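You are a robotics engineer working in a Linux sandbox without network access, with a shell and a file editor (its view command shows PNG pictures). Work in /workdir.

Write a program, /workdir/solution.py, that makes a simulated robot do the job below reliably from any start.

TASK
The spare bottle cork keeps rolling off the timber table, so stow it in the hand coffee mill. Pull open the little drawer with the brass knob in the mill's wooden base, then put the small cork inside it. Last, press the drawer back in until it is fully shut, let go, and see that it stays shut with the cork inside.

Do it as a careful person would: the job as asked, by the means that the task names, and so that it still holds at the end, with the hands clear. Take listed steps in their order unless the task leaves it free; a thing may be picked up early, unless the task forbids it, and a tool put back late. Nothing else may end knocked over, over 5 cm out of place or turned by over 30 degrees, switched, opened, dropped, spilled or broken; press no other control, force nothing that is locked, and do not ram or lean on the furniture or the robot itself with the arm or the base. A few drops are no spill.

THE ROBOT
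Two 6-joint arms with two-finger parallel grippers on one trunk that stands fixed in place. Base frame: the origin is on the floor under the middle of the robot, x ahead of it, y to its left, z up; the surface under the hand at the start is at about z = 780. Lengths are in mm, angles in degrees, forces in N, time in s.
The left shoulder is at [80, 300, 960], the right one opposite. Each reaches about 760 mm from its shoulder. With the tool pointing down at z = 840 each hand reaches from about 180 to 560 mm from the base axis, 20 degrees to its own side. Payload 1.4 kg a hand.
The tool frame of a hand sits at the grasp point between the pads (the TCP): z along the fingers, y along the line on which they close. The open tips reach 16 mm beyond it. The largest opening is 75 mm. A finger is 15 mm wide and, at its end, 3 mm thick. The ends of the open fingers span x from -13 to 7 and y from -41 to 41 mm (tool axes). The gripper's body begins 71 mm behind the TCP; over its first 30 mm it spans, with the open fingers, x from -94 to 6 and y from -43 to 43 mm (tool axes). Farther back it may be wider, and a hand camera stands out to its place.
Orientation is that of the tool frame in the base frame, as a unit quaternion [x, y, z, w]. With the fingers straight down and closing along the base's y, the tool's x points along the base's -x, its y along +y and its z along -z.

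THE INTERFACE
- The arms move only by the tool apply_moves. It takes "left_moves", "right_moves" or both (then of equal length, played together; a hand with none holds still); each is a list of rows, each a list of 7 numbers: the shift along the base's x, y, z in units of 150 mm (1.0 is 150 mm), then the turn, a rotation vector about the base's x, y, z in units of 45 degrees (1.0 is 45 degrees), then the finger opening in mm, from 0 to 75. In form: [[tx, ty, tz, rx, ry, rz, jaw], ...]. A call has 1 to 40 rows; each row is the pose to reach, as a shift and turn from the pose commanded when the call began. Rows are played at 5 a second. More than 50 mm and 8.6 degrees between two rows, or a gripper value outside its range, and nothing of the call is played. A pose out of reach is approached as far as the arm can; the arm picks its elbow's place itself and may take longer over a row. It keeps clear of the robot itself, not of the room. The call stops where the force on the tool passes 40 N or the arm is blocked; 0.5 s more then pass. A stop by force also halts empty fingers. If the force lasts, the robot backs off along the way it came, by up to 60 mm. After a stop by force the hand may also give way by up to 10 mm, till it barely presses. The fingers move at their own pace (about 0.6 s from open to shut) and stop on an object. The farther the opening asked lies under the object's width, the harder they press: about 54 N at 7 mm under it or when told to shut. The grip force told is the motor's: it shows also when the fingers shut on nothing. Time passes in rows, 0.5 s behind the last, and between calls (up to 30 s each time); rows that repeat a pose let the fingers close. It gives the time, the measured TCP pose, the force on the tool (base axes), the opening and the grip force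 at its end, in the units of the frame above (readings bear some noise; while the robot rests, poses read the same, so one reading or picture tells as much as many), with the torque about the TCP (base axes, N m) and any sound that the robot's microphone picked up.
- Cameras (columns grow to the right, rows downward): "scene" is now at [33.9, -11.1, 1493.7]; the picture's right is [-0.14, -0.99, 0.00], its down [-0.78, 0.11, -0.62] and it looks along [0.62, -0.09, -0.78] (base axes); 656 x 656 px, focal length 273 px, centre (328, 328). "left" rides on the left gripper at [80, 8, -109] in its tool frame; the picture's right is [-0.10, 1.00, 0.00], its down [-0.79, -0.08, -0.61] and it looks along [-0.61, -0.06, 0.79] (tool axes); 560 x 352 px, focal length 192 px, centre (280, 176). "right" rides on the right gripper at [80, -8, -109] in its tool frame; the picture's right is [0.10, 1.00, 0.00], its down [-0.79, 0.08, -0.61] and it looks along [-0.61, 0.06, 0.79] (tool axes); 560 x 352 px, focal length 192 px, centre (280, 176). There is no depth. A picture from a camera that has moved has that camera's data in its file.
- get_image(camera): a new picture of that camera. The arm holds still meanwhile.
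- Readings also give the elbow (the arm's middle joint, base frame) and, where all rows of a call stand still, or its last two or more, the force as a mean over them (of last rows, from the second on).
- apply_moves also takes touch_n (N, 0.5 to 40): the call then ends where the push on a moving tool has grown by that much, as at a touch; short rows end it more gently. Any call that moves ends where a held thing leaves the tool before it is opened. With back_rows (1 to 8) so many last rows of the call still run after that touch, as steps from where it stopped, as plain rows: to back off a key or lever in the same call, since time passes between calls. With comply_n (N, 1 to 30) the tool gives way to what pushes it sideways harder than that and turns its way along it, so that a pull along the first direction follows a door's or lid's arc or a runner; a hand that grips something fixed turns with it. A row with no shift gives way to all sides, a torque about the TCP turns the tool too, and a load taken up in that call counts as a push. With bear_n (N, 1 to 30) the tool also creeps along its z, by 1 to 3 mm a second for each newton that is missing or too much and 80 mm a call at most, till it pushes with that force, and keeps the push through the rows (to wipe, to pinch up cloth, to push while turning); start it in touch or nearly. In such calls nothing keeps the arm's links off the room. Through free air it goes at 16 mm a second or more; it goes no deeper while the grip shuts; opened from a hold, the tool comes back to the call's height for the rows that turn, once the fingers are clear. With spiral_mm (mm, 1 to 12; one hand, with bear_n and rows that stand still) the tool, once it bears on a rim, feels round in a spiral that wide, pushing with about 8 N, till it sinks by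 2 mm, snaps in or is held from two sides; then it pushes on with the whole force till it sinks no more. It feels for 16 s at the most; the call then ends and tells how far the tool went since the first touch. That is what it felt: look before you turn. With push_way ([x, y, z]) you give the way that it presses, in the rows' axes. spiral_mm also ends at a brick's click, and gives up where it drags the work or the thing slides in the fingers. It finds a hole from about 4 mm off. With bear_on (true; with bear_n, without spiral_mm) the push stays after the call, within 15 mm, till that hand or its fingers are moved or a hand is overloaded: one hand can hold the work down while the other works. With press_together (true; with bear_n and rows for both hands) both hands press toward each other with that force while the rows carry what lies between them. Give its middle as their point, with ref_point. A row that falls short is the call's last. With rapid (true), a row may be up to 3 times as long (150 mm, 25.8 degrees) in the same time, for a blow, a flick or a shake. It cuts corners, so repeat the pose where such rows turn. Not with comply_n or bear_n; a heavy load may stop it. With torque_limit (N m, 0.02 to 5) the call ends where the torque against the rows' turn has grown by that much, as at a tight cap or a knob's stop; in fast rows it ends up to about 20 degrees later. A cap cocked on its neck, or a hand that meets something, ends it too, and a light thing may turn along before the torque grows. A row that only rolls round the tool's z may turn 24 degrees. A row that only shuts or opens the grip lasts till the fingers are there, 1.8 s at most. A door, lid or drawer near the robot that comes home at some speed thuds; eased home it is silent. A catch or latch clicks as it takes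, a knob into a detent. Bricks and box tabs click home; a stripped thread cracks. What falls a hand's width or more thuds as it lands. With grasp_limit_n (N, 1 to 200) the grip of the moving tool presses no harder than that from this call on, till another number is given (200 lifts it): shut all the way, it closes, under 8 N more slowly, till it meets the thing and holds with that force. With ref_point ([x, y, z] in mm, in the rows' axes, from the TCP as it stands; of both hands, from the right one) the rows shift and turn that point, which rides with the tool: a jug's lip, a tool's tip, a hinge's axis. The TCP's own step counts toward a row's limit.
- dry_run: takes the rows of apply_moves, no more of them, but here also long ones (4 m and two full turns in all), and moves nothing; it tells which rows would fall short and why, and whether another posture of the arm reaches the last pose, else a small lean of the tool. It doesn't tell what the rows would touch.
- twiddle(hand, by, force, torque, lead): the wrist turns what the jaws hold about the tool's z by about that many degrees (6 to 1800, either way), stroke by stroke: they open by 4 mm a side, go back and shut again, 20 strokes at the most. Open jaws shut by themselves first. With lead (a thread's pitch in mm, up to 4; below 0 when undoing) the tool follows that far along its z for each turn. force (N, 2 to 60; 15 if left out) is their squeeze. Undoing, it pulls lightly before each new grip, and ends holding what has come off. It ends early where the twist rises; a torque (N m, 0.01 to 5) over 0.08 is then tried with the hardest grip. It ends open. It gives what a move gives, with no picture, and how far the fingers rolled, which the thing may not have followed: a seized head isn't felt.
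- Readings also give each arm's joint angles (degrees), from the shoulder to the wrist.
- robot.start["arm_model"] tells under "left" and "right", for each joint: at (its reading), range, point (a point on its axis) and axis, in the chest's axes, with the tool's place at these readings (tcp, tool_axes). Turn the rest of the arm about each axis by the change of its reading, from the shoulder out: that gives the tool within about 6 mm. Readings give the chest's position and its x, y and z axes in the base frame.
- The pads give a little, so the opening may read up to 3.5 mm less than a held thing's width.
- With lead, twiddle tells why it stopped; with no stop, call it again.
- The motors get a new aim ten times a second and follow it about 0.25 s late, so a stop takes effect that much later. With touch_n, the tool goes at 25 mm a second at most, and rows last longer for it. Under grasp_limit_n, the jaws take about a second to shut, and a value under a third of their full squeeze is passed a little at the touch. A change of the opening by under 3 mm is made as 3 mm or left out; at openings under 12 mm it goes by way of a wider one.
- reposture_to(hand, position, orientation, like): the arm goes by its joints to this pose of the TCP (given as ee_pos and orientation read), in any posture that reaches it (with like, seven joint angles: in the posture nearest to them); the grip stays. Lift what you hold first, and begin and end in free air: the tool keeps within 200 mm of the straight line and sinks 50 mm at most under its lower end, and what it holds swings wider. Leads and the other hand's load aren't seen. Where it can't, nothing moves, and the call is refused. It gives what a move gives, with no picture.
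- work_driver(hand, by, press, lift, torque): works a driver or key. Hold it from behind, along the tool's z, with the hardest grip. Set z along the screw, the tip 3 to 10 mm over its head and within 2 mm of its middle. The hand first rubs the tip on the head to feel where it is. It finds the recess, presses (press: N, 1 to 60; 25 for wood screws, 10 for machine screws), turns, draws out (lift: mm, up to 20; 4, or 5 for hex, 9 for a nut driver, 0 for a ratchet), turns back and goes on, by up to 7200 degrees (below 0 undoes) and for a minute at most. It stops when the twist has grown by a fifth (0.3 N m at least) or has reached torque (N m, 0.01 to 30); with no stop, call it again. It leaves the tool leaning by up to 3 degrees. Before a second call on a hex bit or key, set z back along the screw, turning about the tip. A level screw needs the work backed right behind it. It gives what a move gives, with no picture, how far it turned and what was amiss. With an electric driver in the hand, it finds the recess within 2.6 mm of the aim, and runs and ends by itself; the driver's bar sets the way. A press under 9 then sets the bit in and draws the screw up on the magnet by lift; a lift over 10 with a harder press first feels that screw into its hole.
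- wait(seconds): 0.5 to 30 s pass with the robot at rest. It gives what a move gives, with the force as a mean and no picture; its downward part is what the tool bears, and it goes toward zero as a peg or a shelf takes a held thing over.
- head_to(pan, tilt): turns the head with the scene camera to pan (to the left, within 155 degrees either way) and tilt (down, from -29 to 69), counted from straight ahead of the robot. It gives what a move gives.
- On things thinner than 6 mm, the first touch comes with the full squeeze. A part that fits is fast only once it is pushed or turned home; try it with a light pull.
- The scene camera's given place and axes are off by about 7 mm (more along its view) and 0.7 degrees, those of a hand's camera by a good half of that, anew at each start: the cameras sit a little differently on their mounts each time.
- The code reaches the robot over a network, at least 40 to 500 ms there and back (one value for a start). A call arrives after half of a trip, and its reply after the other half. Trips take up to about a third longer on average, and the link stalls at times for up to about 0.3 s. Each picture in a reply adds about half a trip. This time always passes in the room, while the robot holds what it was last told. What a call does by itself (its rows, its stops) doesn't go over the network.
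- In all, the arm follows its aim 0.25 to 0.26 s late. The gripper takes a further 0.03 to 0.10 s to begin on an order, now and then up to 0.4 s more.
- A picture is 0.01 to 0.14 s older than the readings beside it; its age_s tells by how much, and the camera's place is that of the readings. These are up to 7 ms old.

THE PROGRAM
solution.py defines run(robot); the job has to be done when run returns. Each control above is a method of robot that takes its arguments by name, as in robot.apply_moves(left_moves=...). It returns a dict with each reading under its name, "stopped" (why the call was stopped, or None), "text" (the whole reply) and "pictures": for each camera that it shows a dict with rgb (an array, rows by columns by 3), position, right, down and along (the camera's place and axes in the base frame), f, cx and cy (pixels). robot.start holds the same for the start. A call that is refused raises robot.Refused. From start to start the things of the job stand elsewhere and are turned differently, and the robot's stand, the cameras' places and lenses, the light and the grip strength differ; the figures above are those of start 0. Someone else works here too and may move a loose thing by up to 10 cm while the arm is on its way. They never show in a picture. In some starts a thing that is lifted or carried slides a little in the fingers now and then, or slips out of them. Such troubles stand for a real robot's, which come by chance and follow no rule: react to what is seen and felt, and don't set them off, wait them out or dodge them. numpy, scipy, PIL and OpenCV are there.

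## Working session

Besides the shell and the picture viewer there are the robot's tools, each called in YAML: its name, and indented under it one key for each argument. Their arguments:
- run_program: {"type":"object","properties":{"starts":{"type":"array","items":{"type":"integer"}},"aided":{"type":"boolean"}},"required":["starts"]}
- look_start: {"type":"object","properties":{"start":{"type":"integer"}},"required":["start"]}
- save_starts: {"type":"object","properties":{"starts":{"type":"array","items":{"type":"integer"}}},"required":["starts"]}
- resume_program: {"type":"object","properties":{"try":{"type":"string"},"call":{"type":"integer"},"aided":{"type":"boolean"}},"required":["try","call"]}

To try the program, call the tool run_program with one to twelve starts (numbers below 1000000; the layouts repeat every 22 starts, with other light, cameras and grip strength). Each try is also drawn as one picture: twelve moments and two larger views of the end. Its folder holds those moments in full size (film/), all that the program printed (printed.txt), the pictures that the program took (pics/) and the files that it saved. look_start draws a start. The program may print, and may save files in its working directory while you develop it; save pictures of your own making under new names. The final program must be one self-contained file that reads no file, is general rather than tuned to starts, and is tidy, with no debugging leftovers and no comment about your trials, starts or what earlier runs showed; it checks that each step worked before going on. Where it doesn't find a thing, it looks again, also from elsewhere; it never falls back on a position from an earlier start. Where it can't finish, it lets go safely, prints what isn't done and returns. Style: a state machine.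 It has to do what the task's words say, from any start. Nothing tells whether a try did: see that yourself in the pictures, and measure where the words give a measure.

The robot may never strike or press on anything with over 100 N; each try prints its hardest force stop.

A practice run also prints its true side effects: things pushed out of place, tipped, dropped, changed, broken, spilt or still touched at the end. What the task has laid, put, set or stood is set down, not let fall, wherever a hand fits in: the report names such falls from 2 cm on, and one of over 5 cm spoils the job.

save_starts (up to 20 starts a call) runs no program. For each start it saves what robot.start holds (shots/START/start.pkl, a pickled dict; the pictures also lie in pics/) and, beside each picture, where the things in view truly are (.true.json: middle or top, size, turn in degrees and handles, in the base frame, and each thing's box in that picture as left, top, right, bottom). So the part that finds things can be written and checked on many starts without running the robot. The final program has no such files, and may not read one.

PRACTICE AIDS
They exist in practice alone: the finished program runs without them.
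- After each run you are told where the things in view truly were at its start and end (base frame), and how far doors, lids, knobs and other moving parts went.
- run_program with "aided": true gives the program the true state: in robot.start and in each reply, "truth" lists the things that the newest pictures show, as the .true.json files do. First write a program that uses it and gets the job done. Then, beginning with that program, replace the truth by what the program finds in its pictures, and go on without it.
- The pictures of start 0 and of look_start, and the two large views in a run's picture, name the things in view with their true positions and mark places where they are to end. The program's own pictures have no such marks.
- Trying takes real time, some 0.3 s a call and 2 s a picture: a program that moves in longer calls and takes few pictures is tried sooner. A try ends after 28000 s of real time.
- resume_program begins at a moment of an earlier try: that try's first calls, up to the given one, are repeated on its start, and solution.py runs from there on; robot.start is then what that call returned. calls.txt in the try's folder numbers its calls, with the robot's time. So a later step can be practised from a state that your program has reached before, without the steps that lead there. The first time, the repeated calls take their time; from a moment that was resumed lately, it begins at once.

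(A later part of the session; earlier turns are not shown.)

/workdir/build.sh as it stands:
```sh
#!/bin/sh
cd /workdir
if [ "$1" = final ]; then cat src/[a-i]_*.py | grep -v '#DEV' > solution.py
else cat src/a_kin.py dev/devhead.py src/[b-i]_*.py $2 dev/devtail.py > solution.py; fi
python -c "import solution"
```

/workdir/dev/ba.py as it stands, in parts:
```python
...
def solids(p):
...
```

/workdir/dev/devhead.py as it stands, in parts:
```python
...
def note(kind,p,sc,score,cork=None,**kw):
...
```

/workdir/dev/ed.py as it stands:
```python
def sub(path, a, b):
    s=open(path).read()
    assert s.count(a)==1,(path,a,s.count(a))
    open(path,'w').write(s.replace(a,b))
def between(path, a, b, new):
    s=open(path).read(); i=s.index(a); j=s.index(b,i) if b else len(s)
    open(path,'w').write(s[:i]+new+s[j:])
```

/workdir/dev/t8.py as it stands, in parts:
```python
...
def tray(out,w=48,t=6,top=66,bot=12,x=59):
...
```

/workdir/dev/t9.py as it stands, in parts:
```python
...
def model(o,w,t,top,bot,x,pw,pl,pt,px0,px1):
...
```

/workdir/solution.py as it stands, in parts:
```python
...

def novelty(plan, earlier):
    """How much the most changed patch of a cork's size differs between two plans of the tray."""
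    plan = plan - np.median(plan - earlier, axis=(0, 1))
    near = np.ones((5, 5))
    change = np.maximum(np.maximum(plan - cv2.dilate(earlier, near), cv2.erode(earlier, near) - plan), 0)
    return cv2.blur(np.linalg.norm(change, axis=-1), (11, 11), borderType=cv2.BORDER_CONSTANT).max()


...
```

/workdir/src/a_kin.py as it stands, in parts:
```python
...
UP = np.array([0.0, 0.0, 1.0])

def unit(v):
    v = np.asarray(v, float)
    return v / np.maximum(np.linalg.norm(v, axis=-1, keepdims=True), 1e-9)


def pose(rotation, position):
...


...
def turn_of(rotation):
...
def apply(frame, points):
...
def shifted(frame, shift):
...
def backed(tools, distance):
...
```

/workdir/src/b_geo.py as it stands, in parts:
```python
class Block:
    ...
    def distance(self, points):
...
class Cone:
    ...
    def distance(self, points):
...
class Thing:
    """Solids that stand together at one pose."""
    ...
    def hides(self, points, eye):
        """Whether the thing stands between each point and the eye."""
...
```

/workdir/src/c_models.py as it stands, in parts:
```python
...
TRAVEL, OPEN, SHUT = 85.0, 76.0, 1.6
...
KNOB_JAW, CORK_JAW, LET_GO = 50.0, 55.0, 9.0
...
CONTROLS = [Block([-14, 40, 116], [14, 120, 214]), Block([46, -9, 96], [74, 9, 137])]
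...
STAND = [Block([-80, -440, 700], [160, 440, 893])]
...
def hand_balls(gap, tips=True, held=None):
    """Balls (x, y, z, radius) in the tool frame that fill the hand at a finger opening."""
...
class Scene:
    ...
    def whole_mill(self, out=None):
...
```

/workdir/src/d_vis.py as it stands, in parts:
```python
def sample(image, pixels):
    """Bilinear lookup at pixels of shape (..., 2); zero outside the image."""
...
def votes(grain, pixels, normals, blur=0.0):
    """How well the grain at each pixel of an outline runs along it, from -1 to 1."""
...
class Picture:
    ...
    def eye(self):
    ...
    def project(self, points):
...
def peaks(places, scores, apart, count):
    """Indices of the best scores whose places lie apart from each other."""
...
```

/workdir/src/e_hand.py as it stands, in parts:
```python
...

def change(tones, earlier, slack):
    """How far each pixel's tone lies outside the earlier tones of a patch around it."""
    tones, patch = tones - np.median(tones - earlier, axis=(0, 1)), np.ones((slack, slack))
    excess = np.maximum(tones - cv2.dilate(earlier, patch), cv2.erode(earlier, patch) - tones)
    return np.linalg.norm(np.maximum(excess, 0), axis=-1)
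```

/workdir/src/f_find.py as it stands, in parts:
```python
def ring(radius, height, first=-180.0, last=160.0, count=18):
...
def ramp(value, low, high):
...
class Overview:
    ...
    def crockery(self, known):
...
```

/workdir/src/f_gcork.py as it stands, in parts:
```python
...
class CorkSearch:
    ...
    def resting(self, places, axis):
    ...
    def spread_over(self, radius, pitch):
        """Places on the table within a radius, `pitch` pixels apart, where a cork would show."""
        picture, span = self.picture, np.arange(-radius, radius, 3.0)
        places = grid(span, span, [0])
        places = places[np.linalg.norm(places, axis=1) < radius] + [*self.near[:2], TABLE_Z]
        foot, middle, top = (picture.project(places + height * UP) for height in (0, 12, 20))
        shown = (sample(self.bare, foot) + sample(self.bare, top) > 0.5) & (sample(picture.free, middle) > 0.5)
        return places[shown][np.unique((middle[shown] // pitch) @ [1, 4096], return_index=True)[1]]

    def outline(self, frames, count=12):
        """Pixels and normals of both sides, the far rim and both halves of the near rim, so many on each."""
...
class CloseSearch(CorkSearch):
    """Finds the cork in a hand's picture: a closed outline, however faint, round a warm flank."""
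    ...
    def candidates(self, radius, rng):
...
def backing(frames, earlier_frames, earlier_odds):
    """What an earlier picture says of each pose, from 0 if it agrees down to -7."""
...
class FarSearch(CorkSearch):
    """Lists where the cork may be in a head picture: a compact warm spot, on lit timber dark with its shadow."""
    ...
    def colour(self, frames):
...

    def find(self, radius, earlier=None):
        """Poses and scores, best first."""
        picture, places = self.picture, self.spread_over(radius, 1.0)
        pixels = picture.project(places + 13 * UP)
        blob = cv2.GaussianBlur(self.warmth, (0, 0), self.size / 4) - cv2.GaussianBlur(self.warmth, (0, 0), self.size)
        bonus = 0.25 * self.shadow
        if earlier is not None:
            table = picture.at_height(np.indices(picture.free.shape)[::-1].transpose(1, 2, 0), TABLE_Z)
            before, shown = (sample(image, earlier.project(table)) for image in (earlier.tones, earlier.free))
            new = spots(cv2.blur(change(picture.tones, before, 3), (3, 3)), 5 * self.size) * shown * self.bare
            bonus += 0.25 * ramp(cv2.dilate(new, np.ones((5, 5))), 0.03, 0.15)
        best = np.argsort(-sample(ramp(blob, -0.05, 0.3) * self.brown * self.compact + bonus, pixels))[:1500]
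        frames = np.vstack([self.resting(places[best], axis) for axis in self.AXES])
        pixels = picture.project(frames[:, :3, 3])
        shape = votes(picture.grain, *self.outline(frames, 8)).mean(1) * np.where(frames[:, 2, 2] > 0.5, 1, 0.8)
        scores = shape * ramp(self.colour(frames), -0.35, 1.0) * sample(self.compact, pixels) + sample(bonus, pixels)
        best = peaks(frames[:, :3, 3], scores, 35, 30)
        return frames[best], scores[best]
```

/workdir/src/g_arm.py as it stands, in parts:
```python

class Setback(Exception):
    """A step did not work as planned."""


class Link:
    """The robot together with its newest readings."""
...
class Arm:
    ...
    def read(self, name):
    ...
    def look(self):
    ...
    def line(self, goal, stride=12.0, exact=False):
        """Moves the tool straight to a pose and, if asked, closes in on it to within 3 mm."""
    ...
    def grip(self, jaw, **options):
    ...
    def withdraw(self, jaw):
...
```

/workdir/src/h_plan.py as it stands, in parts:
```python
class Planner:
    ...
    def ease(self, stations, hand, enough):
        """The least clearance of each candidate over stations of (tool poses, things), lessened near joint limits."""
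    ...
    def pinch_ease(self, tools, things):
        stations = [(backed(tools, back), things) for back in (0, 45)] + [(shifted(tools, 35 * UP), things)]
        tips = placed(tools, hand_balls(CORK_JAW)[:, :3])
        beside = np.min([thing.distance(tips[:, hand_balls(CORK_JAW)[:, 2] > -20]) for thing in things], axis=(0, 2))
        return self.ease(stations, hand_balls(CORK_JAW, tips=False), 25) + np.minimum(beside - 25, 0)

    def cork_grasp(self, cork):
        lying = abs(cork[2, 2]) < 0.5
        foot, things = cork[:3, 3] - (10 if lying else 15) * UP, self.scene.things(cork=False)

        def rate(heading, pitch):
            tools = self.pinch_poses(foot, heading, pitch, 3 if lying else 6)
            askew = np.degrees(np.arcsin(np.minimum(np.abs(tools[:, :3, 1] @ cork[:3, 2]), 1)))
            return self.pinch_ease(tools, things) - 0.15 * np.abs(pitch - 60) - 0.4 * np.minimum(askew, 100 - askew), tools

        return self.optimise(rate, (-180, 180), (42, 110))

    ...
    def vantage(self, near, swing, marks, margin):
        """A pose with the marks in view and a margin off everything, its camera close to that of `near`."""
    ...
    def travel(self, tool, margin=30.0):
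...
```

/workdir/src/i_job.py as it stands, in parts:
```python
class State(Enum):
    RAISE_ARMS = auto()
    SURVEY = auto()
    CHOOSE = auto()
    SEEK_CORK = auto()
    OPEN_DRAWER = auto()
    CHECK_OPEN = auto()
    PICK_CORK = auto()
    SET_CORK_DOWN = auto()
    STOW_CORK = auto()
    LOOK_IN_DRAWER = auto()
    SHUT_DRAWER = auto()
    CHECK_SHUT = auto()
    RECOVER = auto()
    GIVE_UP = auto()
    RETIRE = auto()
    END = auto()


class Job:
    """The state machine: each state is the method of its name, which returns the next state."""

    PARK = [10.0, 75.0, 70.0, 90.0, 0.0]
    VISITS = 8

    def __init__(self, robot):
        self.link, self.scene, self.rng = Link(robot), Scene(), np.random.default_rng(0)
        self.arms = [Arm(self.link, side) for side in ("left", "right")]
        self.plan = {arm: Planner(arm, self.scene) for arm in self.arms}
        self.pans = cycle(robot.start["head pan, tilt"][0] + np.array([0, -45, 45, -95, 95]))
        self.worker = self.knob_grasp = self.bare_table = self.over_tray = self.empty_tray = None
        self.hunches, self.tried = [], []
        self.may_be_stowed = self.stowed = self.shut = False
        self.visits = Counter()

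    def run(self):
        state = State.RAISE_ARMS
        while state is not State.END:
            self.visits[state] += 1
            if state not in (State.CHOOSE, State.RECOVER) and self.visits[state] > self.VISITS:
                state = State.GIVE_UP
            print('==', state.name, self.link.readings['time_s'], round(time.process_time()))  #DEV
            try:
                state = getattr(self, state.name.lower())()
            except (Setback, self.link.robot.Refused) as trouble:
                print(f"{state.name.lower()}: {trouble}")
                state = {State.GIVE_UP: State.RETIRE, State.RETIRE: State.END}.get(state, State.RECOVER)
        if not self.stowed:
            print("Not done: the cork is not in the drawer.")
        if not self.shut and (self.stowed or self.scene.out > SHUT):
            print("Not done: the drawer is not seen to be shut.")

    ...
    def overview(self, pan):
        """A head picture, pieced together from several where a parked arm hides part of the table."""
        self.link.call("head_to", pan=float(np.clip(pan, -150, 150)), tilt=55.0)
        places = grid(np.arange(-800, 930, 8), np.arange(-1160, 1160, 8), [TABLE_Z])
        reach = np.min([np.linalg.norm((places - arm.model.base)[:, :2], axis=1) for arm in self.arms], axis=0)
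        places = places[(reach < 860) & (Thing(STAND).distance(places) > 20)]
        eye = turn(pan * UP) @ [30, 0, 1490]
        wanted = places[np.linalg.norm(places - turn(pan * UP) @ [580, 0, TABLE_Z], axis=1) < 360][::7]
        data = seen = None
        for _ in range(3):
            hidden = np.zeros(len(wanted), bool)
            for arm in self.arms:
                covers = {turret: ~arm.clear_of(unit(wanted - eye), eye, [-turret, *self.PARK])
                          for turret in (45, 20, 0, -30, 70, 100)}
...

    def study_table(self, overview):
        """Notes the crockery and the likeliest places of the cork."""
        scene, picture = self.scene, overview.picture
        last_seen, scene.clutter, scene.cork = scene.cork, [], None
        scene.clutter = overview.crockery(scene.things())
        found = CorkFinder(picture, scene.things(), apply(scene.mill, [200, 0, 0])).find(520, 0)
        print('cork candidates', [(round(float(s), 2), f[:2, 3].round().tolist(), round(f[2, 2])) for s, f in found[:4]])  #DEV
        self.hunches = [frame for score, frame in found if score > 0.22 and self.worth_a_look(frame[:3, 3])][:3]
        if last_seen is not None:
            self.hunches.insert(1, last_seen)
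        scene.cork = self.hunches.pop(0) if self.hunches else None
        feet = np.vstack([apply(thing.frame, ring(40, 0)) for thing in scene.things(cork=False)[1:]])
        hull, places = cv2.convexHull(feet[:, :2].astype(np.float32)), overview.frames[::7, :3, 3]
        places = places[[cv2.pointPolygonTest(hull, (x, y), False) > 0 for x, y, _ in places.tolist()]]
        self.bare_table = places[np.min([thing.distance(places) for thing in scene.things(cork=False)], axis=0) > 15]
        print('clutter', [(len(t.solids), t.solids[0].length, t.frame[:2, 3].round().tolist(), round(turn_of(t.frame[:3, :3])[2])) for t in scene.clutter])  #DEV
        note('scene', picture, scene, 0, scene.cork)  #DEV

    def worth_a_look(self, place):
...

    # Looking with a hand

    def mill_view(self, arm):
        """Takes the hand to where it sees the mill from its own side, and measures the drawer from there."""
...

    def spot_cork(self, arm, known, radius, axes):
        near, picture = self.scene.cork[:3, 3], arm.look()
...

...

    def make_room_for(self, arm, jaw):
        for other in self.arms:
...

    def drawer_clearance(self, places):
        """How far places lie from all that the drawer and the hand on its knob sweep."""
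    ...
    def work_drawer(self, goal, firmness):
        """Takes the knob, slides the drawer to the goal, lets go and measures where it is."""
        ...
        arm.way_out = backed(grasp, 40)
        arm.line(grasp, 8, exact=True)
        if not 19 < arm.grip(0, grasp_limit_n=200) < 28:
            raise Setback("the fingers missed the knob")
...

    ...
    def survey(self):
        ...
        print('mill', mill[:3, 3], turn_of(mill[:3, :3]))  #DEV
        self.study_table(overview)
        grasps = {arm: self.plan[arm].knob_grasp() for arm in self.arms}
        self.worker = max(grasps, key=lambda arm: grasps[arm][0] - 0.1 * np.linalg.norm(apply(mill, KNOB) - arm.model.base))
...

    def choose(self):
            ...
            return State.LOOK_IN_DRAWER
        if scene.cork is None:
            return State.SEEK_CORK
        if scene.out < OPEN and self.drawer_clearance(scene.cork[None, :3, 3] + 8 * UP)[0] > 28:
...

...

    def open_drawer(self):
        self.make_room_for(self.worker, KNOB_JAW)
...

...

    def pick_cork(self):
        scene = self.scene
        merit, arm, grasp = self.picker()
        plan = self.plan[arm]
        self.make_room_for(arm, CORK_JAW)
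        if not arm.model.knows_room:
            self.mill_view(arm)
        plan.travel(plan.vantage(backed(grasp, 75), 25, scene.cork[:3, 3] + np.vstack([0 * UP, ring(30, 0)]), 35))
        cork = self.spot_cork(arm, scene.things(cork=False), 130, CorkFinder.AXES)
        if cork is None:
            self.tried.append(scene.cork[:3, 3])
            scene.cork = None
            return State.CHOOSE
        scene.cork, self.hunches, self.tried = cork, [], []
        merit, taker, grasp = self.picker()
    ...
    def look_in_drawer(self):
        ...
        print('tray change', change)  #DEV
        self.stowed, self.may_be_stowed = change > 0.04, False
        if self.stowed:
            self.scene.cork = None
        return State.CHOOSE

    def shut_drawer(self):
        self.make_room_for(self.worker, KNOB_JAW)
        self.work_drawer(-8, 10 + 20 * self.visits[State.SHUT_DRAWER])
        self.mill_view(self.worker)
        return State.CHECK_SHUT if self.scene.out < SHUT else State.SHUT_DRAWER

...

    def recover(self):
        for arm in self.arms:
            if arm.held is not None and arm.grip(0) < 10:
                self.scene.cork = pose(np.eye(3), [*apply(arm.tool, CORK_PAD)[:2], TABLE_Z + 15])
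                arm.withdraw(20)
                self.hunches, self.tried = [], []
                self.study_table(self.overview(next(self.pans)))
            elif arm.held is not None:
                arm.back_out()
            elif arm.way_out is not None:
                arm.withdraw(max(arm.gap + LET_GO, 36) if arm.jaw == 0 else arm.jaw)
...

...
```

View /workdir/dev/m1.png

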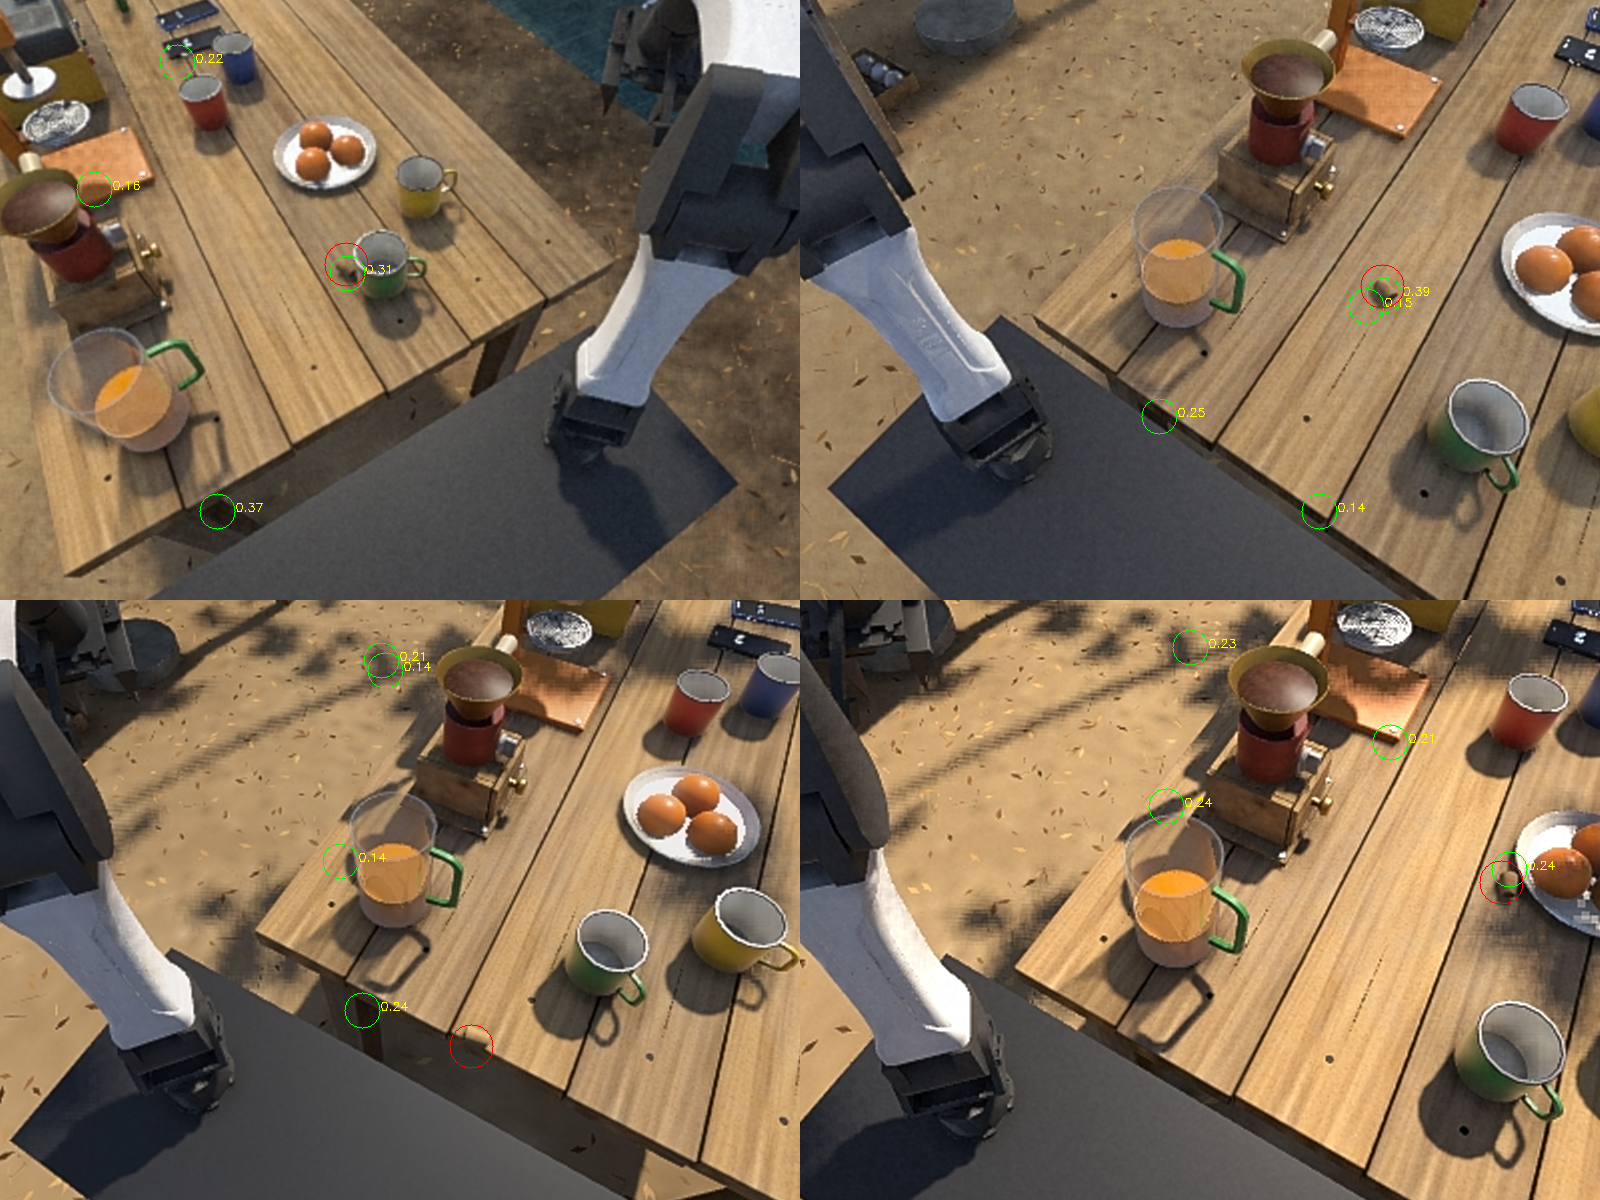

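```bash
cd /workdir && python - <<'EOF'
exec(open('dev/ed.py').read())
f='src/f_gcork.py'
between(f,'    def find(self, radius, earlier=None)',None,'''    def find(self, radius):
        """Poses that lie apart from each other and their scores, best first."""
        picture, places = self.picture, self.spread_over(radius, 1.0)
        blob = cv2.GaussianBlur(self.warmth, (0, 0), self.size / 4) - cv2.GaussianBlur(self.warmth, (0, 0), self.size)
        promise = ramp(blob, -0.05, 0.3) * self.brown * self.compact + 0.25 * self.shadow
        places = places[np.argsort(-sample(promise, picture.project(places + 13 * UP)))[:1500]]
        frames = np.vstack([self.resting(places, axis) for axis in self.AXES])
        pixels = picture.project(frames[:, :3, 3])
        scores = votes(picture.grain, *self.outline(frames, 8)).mean(1) * np.where(frames[:, 2, 2] > 0.5, 1, 0.8)
        scores *= ramp(self.colour(frames), -0.35, 1.0) * sample(self.compact, pixels)
        scores += 0.25 * sample(self.shadow, pixels) - np.linalg.norm(frames[:, :3, 3] - self.near, axis=1) / 4000
        best = peaks(frames[:, :3, 3], scores, 35, 30)
        return frames[best], scores[best]
''')
sub(f,'''        return places[shown][np''','''        if not shown.any():
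            raise Setback("the place of the cork is out of view")
        return places[shown][np''')
between('src/e_hand.py','def change',None,'''def novelty(plan, earlier):
    """How much the most changed patch of a cork's size differs between two plans of the tray."""
    plan = plan - np.median(plan - earlier, axis=(0, 1))
    near = np.ones((5, 5))
    change = np.maximum(np.maximum(plan - cv2.dilate(earlier, near), cv2.erode(earlier, near) - plan), 0)
    return cv2.blur(np.linalg.norm(change, axis=-1), (11, 11), borderType=cv2.BORDER_CONSTANT).max()
''')
sub('src/g_arm.py','''class Setback(Exception):
    """A step did not work as planned."""


''','')
sub('src/a_kin.py','''def unit(v):''','''class Setback(Exception):
    """A step did not work as planned."""


def unit(v):''')
EOF
grep -h -B0 -E "tray change|DROP" runs/01[012]*/trace.txt runs/01[012]*/printed.txt 2>/dev/null | head -60; for d in runs/012*; do echo $d $(grep -h "tray change" $d/trace.txt $d/printed.txt 2>/dev/null| cut -c13-18); done
```

```text
DROP at [ 125.3 -642.3  930.4]
--
tray change 0.0064817863
--
DROP at [564.9 105.1 940.6]
--
tray change 0.01129919
--
DROP at [535.4  76.4 910.2]
--
tray change 0.01035171
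--
DROP at [521.6 -69.8 845.4]
--
tray change 0.0072678677
--
DROP at [597.5 -79.7 858.8]
--
tray change 0.012463904
--
DROP at [610.5 -24.3 925.3]
--
tray change 0.0048464965
--
tray change 0.640004
--
tray change 0.7223567
--
tray change 0.9895246
--
tray change 0.81341684
runs/012_start10 0.0064
runs/012_start14
runs/012_start5 0.0112 0.0103
runs/012_start9 0.0072 0.0124 0.0048
```

```bash
cd /workdir && python - <<'EOF'
exec(open('dev/ed.py').read())
f='src/i_job.py'
sub(f,"    SEEK_CORK = auto()\n","    SEEK_CORK = auto()\n    SIGHT_CORK = auto()\n")
sub(f,"VISITS = 8","VISITS = 12")
sub(f,"        self.hunches, self.tried = [], []\n        self.may_be","        self.taker = self.cork_grasp = self.sighting = self.failed = None\n        self.misses = np.zeros((0, 3))\n        self.may_be")
sub(f,'''                print(f"{state.name.lower()}: {trouble}")
''','''                print(f"{state.name.lower()}: {trouble}")
                self.failed = state
''')
between(f,"    def study_table(","    # Looking with a hand",'''    def note_crockery(self, overview):
        """Notes what stands on the table, and the bare places between those things."""
        scene = self.scene
        fresh = overview.crockery([Thing(STAND), scene.whole_mill(), Thing(CONTROLS, scene.mill)])
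        scene.clutter = fresh + [thing for thing in scene.clutter
                                 if all(other.distance(apply(thing.frame, 10 * UP)) > 0 for other in fresh)]
        things = scene.things(cork=False)
        feet = np.vstack([apply(thing.frame, ring(40, 0)) for thing in things[1:]])
        hull, places = cv2.convexHull(feet[:, :2].astype(np.float32)), overview.frames[::7, :3, 3]
        places = places[[cv2.pointPolygonTest(hull, (x, y), False) > 0 for x, y, _ in places.tolist()]]
        self.bare_table = places[np.min([thing.distance(places) for thing in things], axis=0) > 15]
        print('clutter', [(len(t.solids), t.solids[0].length, t.frame[:2, 3].round().tolist(), round(turn_of(t.frame[:3, :3])[2])) for t in scene.clutter])  #DEV

    def guess_cork(self, picture):
        """The cork's likeliest pose by a head picture; places that are hidden in it come last."""
        things, places = self.scene.things(cork=False), self.bare_table + 15 * UP
        frames, scores = FarSearch(picture, things, apply(self.scene.mill, [200, 0, 0])).find(520)
        hidden = places[np.any([thing.hides(places, picture.eye) for thing in things], axis=0)]
        frames, scores = np.vstack([frames, pose(np.eye(3), hidden)]), np.append(scores, np.full(len(hidden), 0.15))
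        places = frames[:, :3, 3]
        scores -= 0.2 * (np.linalg.norm(places[:, None] - self.misses, axis=-1) < 50).sum(1)
        scores[(self.reach(places) > 680) | (Thing(STAND).distance(places) < 75)] = 0
        print('cork candidates', [(round(float(scores[i]), 2), frames[i, :2, 3].round().tolist(), round(frames[i, 2, 2])) for i in np.argsort(-scores)[:3]])  #DEV
        note('scene', picture, self.scene, 0, frames[scores.argmax()])  #DEV
        return frames[scores.argmax()] if scores.max() > 0.05 else None

    def reach(self, places):
        """How far each place lies from the nearer shoulder, seen from above."""
        return np.min([np.linalg.norm((places - arm.model.base)[:, :2], axis=1) for arm in self.arms], axis=0)

''')
sub(f,'''        reach = np.min([np.linalg.norm((places - arm.model.base)[:, :2], axis=1) for arm in self.arms], axis=0)
        places = places[(reach < 860)''','''        places = places[(self.reach(places) < 860)''')
between(f,"    def spot_cork(","    def make_room_for",'''    def spot_cork(self, radius):
        """Looks for the cork with the taker's camera and tells whether it shows; till a setback it is taken to stand."""
        scene, picture = self.scene, self.taker.look()
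        search = CloseSearch(picture, scene.things(cork=False), scene.cork[:3, 3])
        frames = search.candidates(radius, self.rng)
        odds = search.odds(frames) + (1 if self.failed else np.where(frames[:, 2, 2] > 0.5, -1.5, -5))
        if self.sighting is not None:
            odds += backing(frames, *self.sighting)
        print('cork seen', odds.max().round(1), (frames[odds.argmax()] - scene.cork)[:3, 3].round(), frames[odds.argmax(), :3, 2], scene.cork[:3, 3])  #DEV
        note('cork', picture, scene, odds.max(), frames[odds.argmax()], near=scene.cork[:3, 3], radius=radius, truth=self.link.truth)  #DEV
        if odds.max() > 0:
            scene.cork, self.sighting = frames[odds.argmax()], (frames, odds)
        return odds.max() > 0

    def choose_taker(self):
        """Chooses the arm that is to take the cork, the worker if it can, and tells the merit of its grasp."""
        offers = {self.worker: self.plan[self.worker].cork_grasp(self.scene.out)}
        if offers[self.worker][0] < 0:
            offers.update({arm: self.plan[arm].cork_grasp(self.scene.out) for arm in self.arms if arm not in offers})
        self.taker = max(offers, key=lambda arm: offers[arm][0] + 8 * (arm is self.taker))
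        merit, self.cork_grasp = offers[self.taker]
        return merit

''')
sub(f,"        self.study_table(overview)\n        grasps","        self.note_crockery(overview)\n        self.scene.cork = self.guess_cork(overview.picture)\n        grasps")
between(f,"        if scene.cork is None:\n            return State.SEEK_CORK","    def open_drawer",'''        return State.SEEK_CORK if scene.cork is None else State.SIGHT_CORK

    def seek_cork(self):
        overview = self.overview(next(self.pans))
        self.note_crockery(overview)
        self.scene.cork = self.guess_cork(overview.picture)
        return State.CHOOSE

    def sight_cork(self):
        self.choose_taker()
        scene, arm, plan = self.scene, self.taker, self.plan[self.taker]
        self.make_room_for(arm, CORK_JAW)
        if not arm.model.knows_room:
            self.mill_view(arm)
        marks = scene.cork[:3, 3] + np.vstack([0 * UP, ring(30, 0)])
        plan.travel(plan.vantage(backed(self.cork_grasp, 75), 25, marks, 35))
        self.sighting = None
        if not self.spot_cork(130):
            raise Setback("the cork does not show where it was thought to be")
        if scene.out < OPEN and self.drawer_clearance(scene.cork[None, :3, 3] + 8 * UP)[0] > 25:
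            if self.plan[self.worker].cork_grasp(TRAVEL)[0] > 3:
                return State.OPEN_DRAWER
        merit = self.choose_taker()
        if merit < 0 and scene.out > 10 and self.plan[self.taker].cork_grasp(0)[0] > merit + 15:
            return State.SHUT_DRAWER
        if merit < -30:
            raise Setback("no hand has room to take the cork")
        return State.PICK_CORK if self.taker is arm else State.SIGHT_CORK

''')
between(f,"    def pick_cork(","        arm.line(grasp, 8, exact=True)\n        if not 13",'''    def pick_cork(self):
        scene, arm, grasp = self.scene, self.taker, self.cork_grasp
        self.plan[arm].travel(backed(grasp, 45), 22)
        arm.way_out = backed(grasp, 60)
        for back in (30, 0):
            arm.line(backed(grasp, back))
            expected = scene.cork
            if not self.spot_cork(50) and back:
                raise Setback("the cork no longer shows where it was")
            shift = (scene.cork - expected)[:3, 3]
            if np.linalg.norm(shift) > 14 + back / 3 or abs(scene.cork[:3, 2] @ expected[:3, 2]) < 0.8:
                raise Setback("the cork is not placed as it seemed")
            grasp = shifted(grasp, shift)
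''')
sub(f,"        scene.cork = None\n        arm.line(shifted(arm.tool, 35","        scene.cork, self.misses = None, self.misses[:0]\n        arm.line(shifted(arm.tool, 35")
sub(f,'''change > 0.04, False
        if self.stowed:
            self.scene.cork = None
''','''change > 0.07, False
''')
sub(f,'''        self.work_drawer(-8, 10 + 20 * self.visits[State.SHUT_DRAWER])
        self.mill_view(self.worker)
        return State.CHECK_SHUT if self.scene.out < SHUT else State.SHUT_DRAWER''','''        self.work_drawer(-8, 30 if self.scene.out > 20 else min(25 * self.visits[State.SHUT_DRAWER], 100))
        self.mill_view(self.worker)
        return State.CHECK_SHUT if self.stowed and self.scene.out < SHUT else State.CHOOSE''')
between(f,"    def recover(","            elif arm.held is not None:",'''    def recover(self):
        scene = self.scene
        if self.failed in (State.SIGHT_CORK, State.PICK_CORK) and scene.cork is not None:
            self.misses = np.vstack([self.misses, scene.cork[:3, 3]])
            if self.failed is State.SIGHT_CORK or len(self.misses) > 2:
                scene.cork = None
        for arm in self.arms:
            if arm.held is not None and arm.grip(0) < 10:
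                arm.withdraw(20)
''')
f='src/h_plan.py'
sub(f,'''        return self.ease(stations, hand_balls(CORK_JAW, tips=False), 25) + np.minimum(beside - 25, 0)
''','''        ease = self.ease(stations, hand_balls(CORK_JAW, tips=False), 25)
        return ease + 2 * np.minimum(ease, 0) + np.minimum(beside - 25, 0)
''')
sub(f,'''    def cork_grasp(self, cork):
        lying = abs(cork[2, 2]) < 0.5
        foot, things = cork[:3, 3] - (10 if lying else 15) * UP, self.scene.things(cork=False)
''','''    def cork_grasp(self, out):
        """A pinch of the cork with the drawer so far out; a lying cork is taken across, or else by its ends."""
        cork, things = self.scene.cork, self.scene.things(out, cork=False)
        lying = abs(cork[2, 2]) < 0.5
        foot = cork[:3, 3] - (10 if lying else 15) * UP
''')
EOF
grep -n "hunches\|tried\|CorkFinder\|study_table" src/*; ./build.sh dev; sed -n '/def recover/,/def give_up/p' src/i_job.py
```

```text
    def recover(self):
        scene = self.scene
        if self.failed in (State.SIGHT_CORK, State.PICK_CORK) and scene.cork is not None:
            self.misses = np.vstack([self.misses, scene.cork[:3, 3]])
            if self.failed is State.SIGHT_CORK or len(self.misses) > 2:
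                scene.cork = None
        for arm in self.arms:
            if arm.held is not None and arm.grip(0) < 10:
                arm.withdraw(20)
            elif arm.held is not None:
                arm.back_out()
            elif arm.way_out is not None:
                arm.withdraw(max(arm.gap + LET_GO, 36) if arm.jaw == 0 else arm.jaw)
        return State.CHOOSE

    def give_up(self):
```

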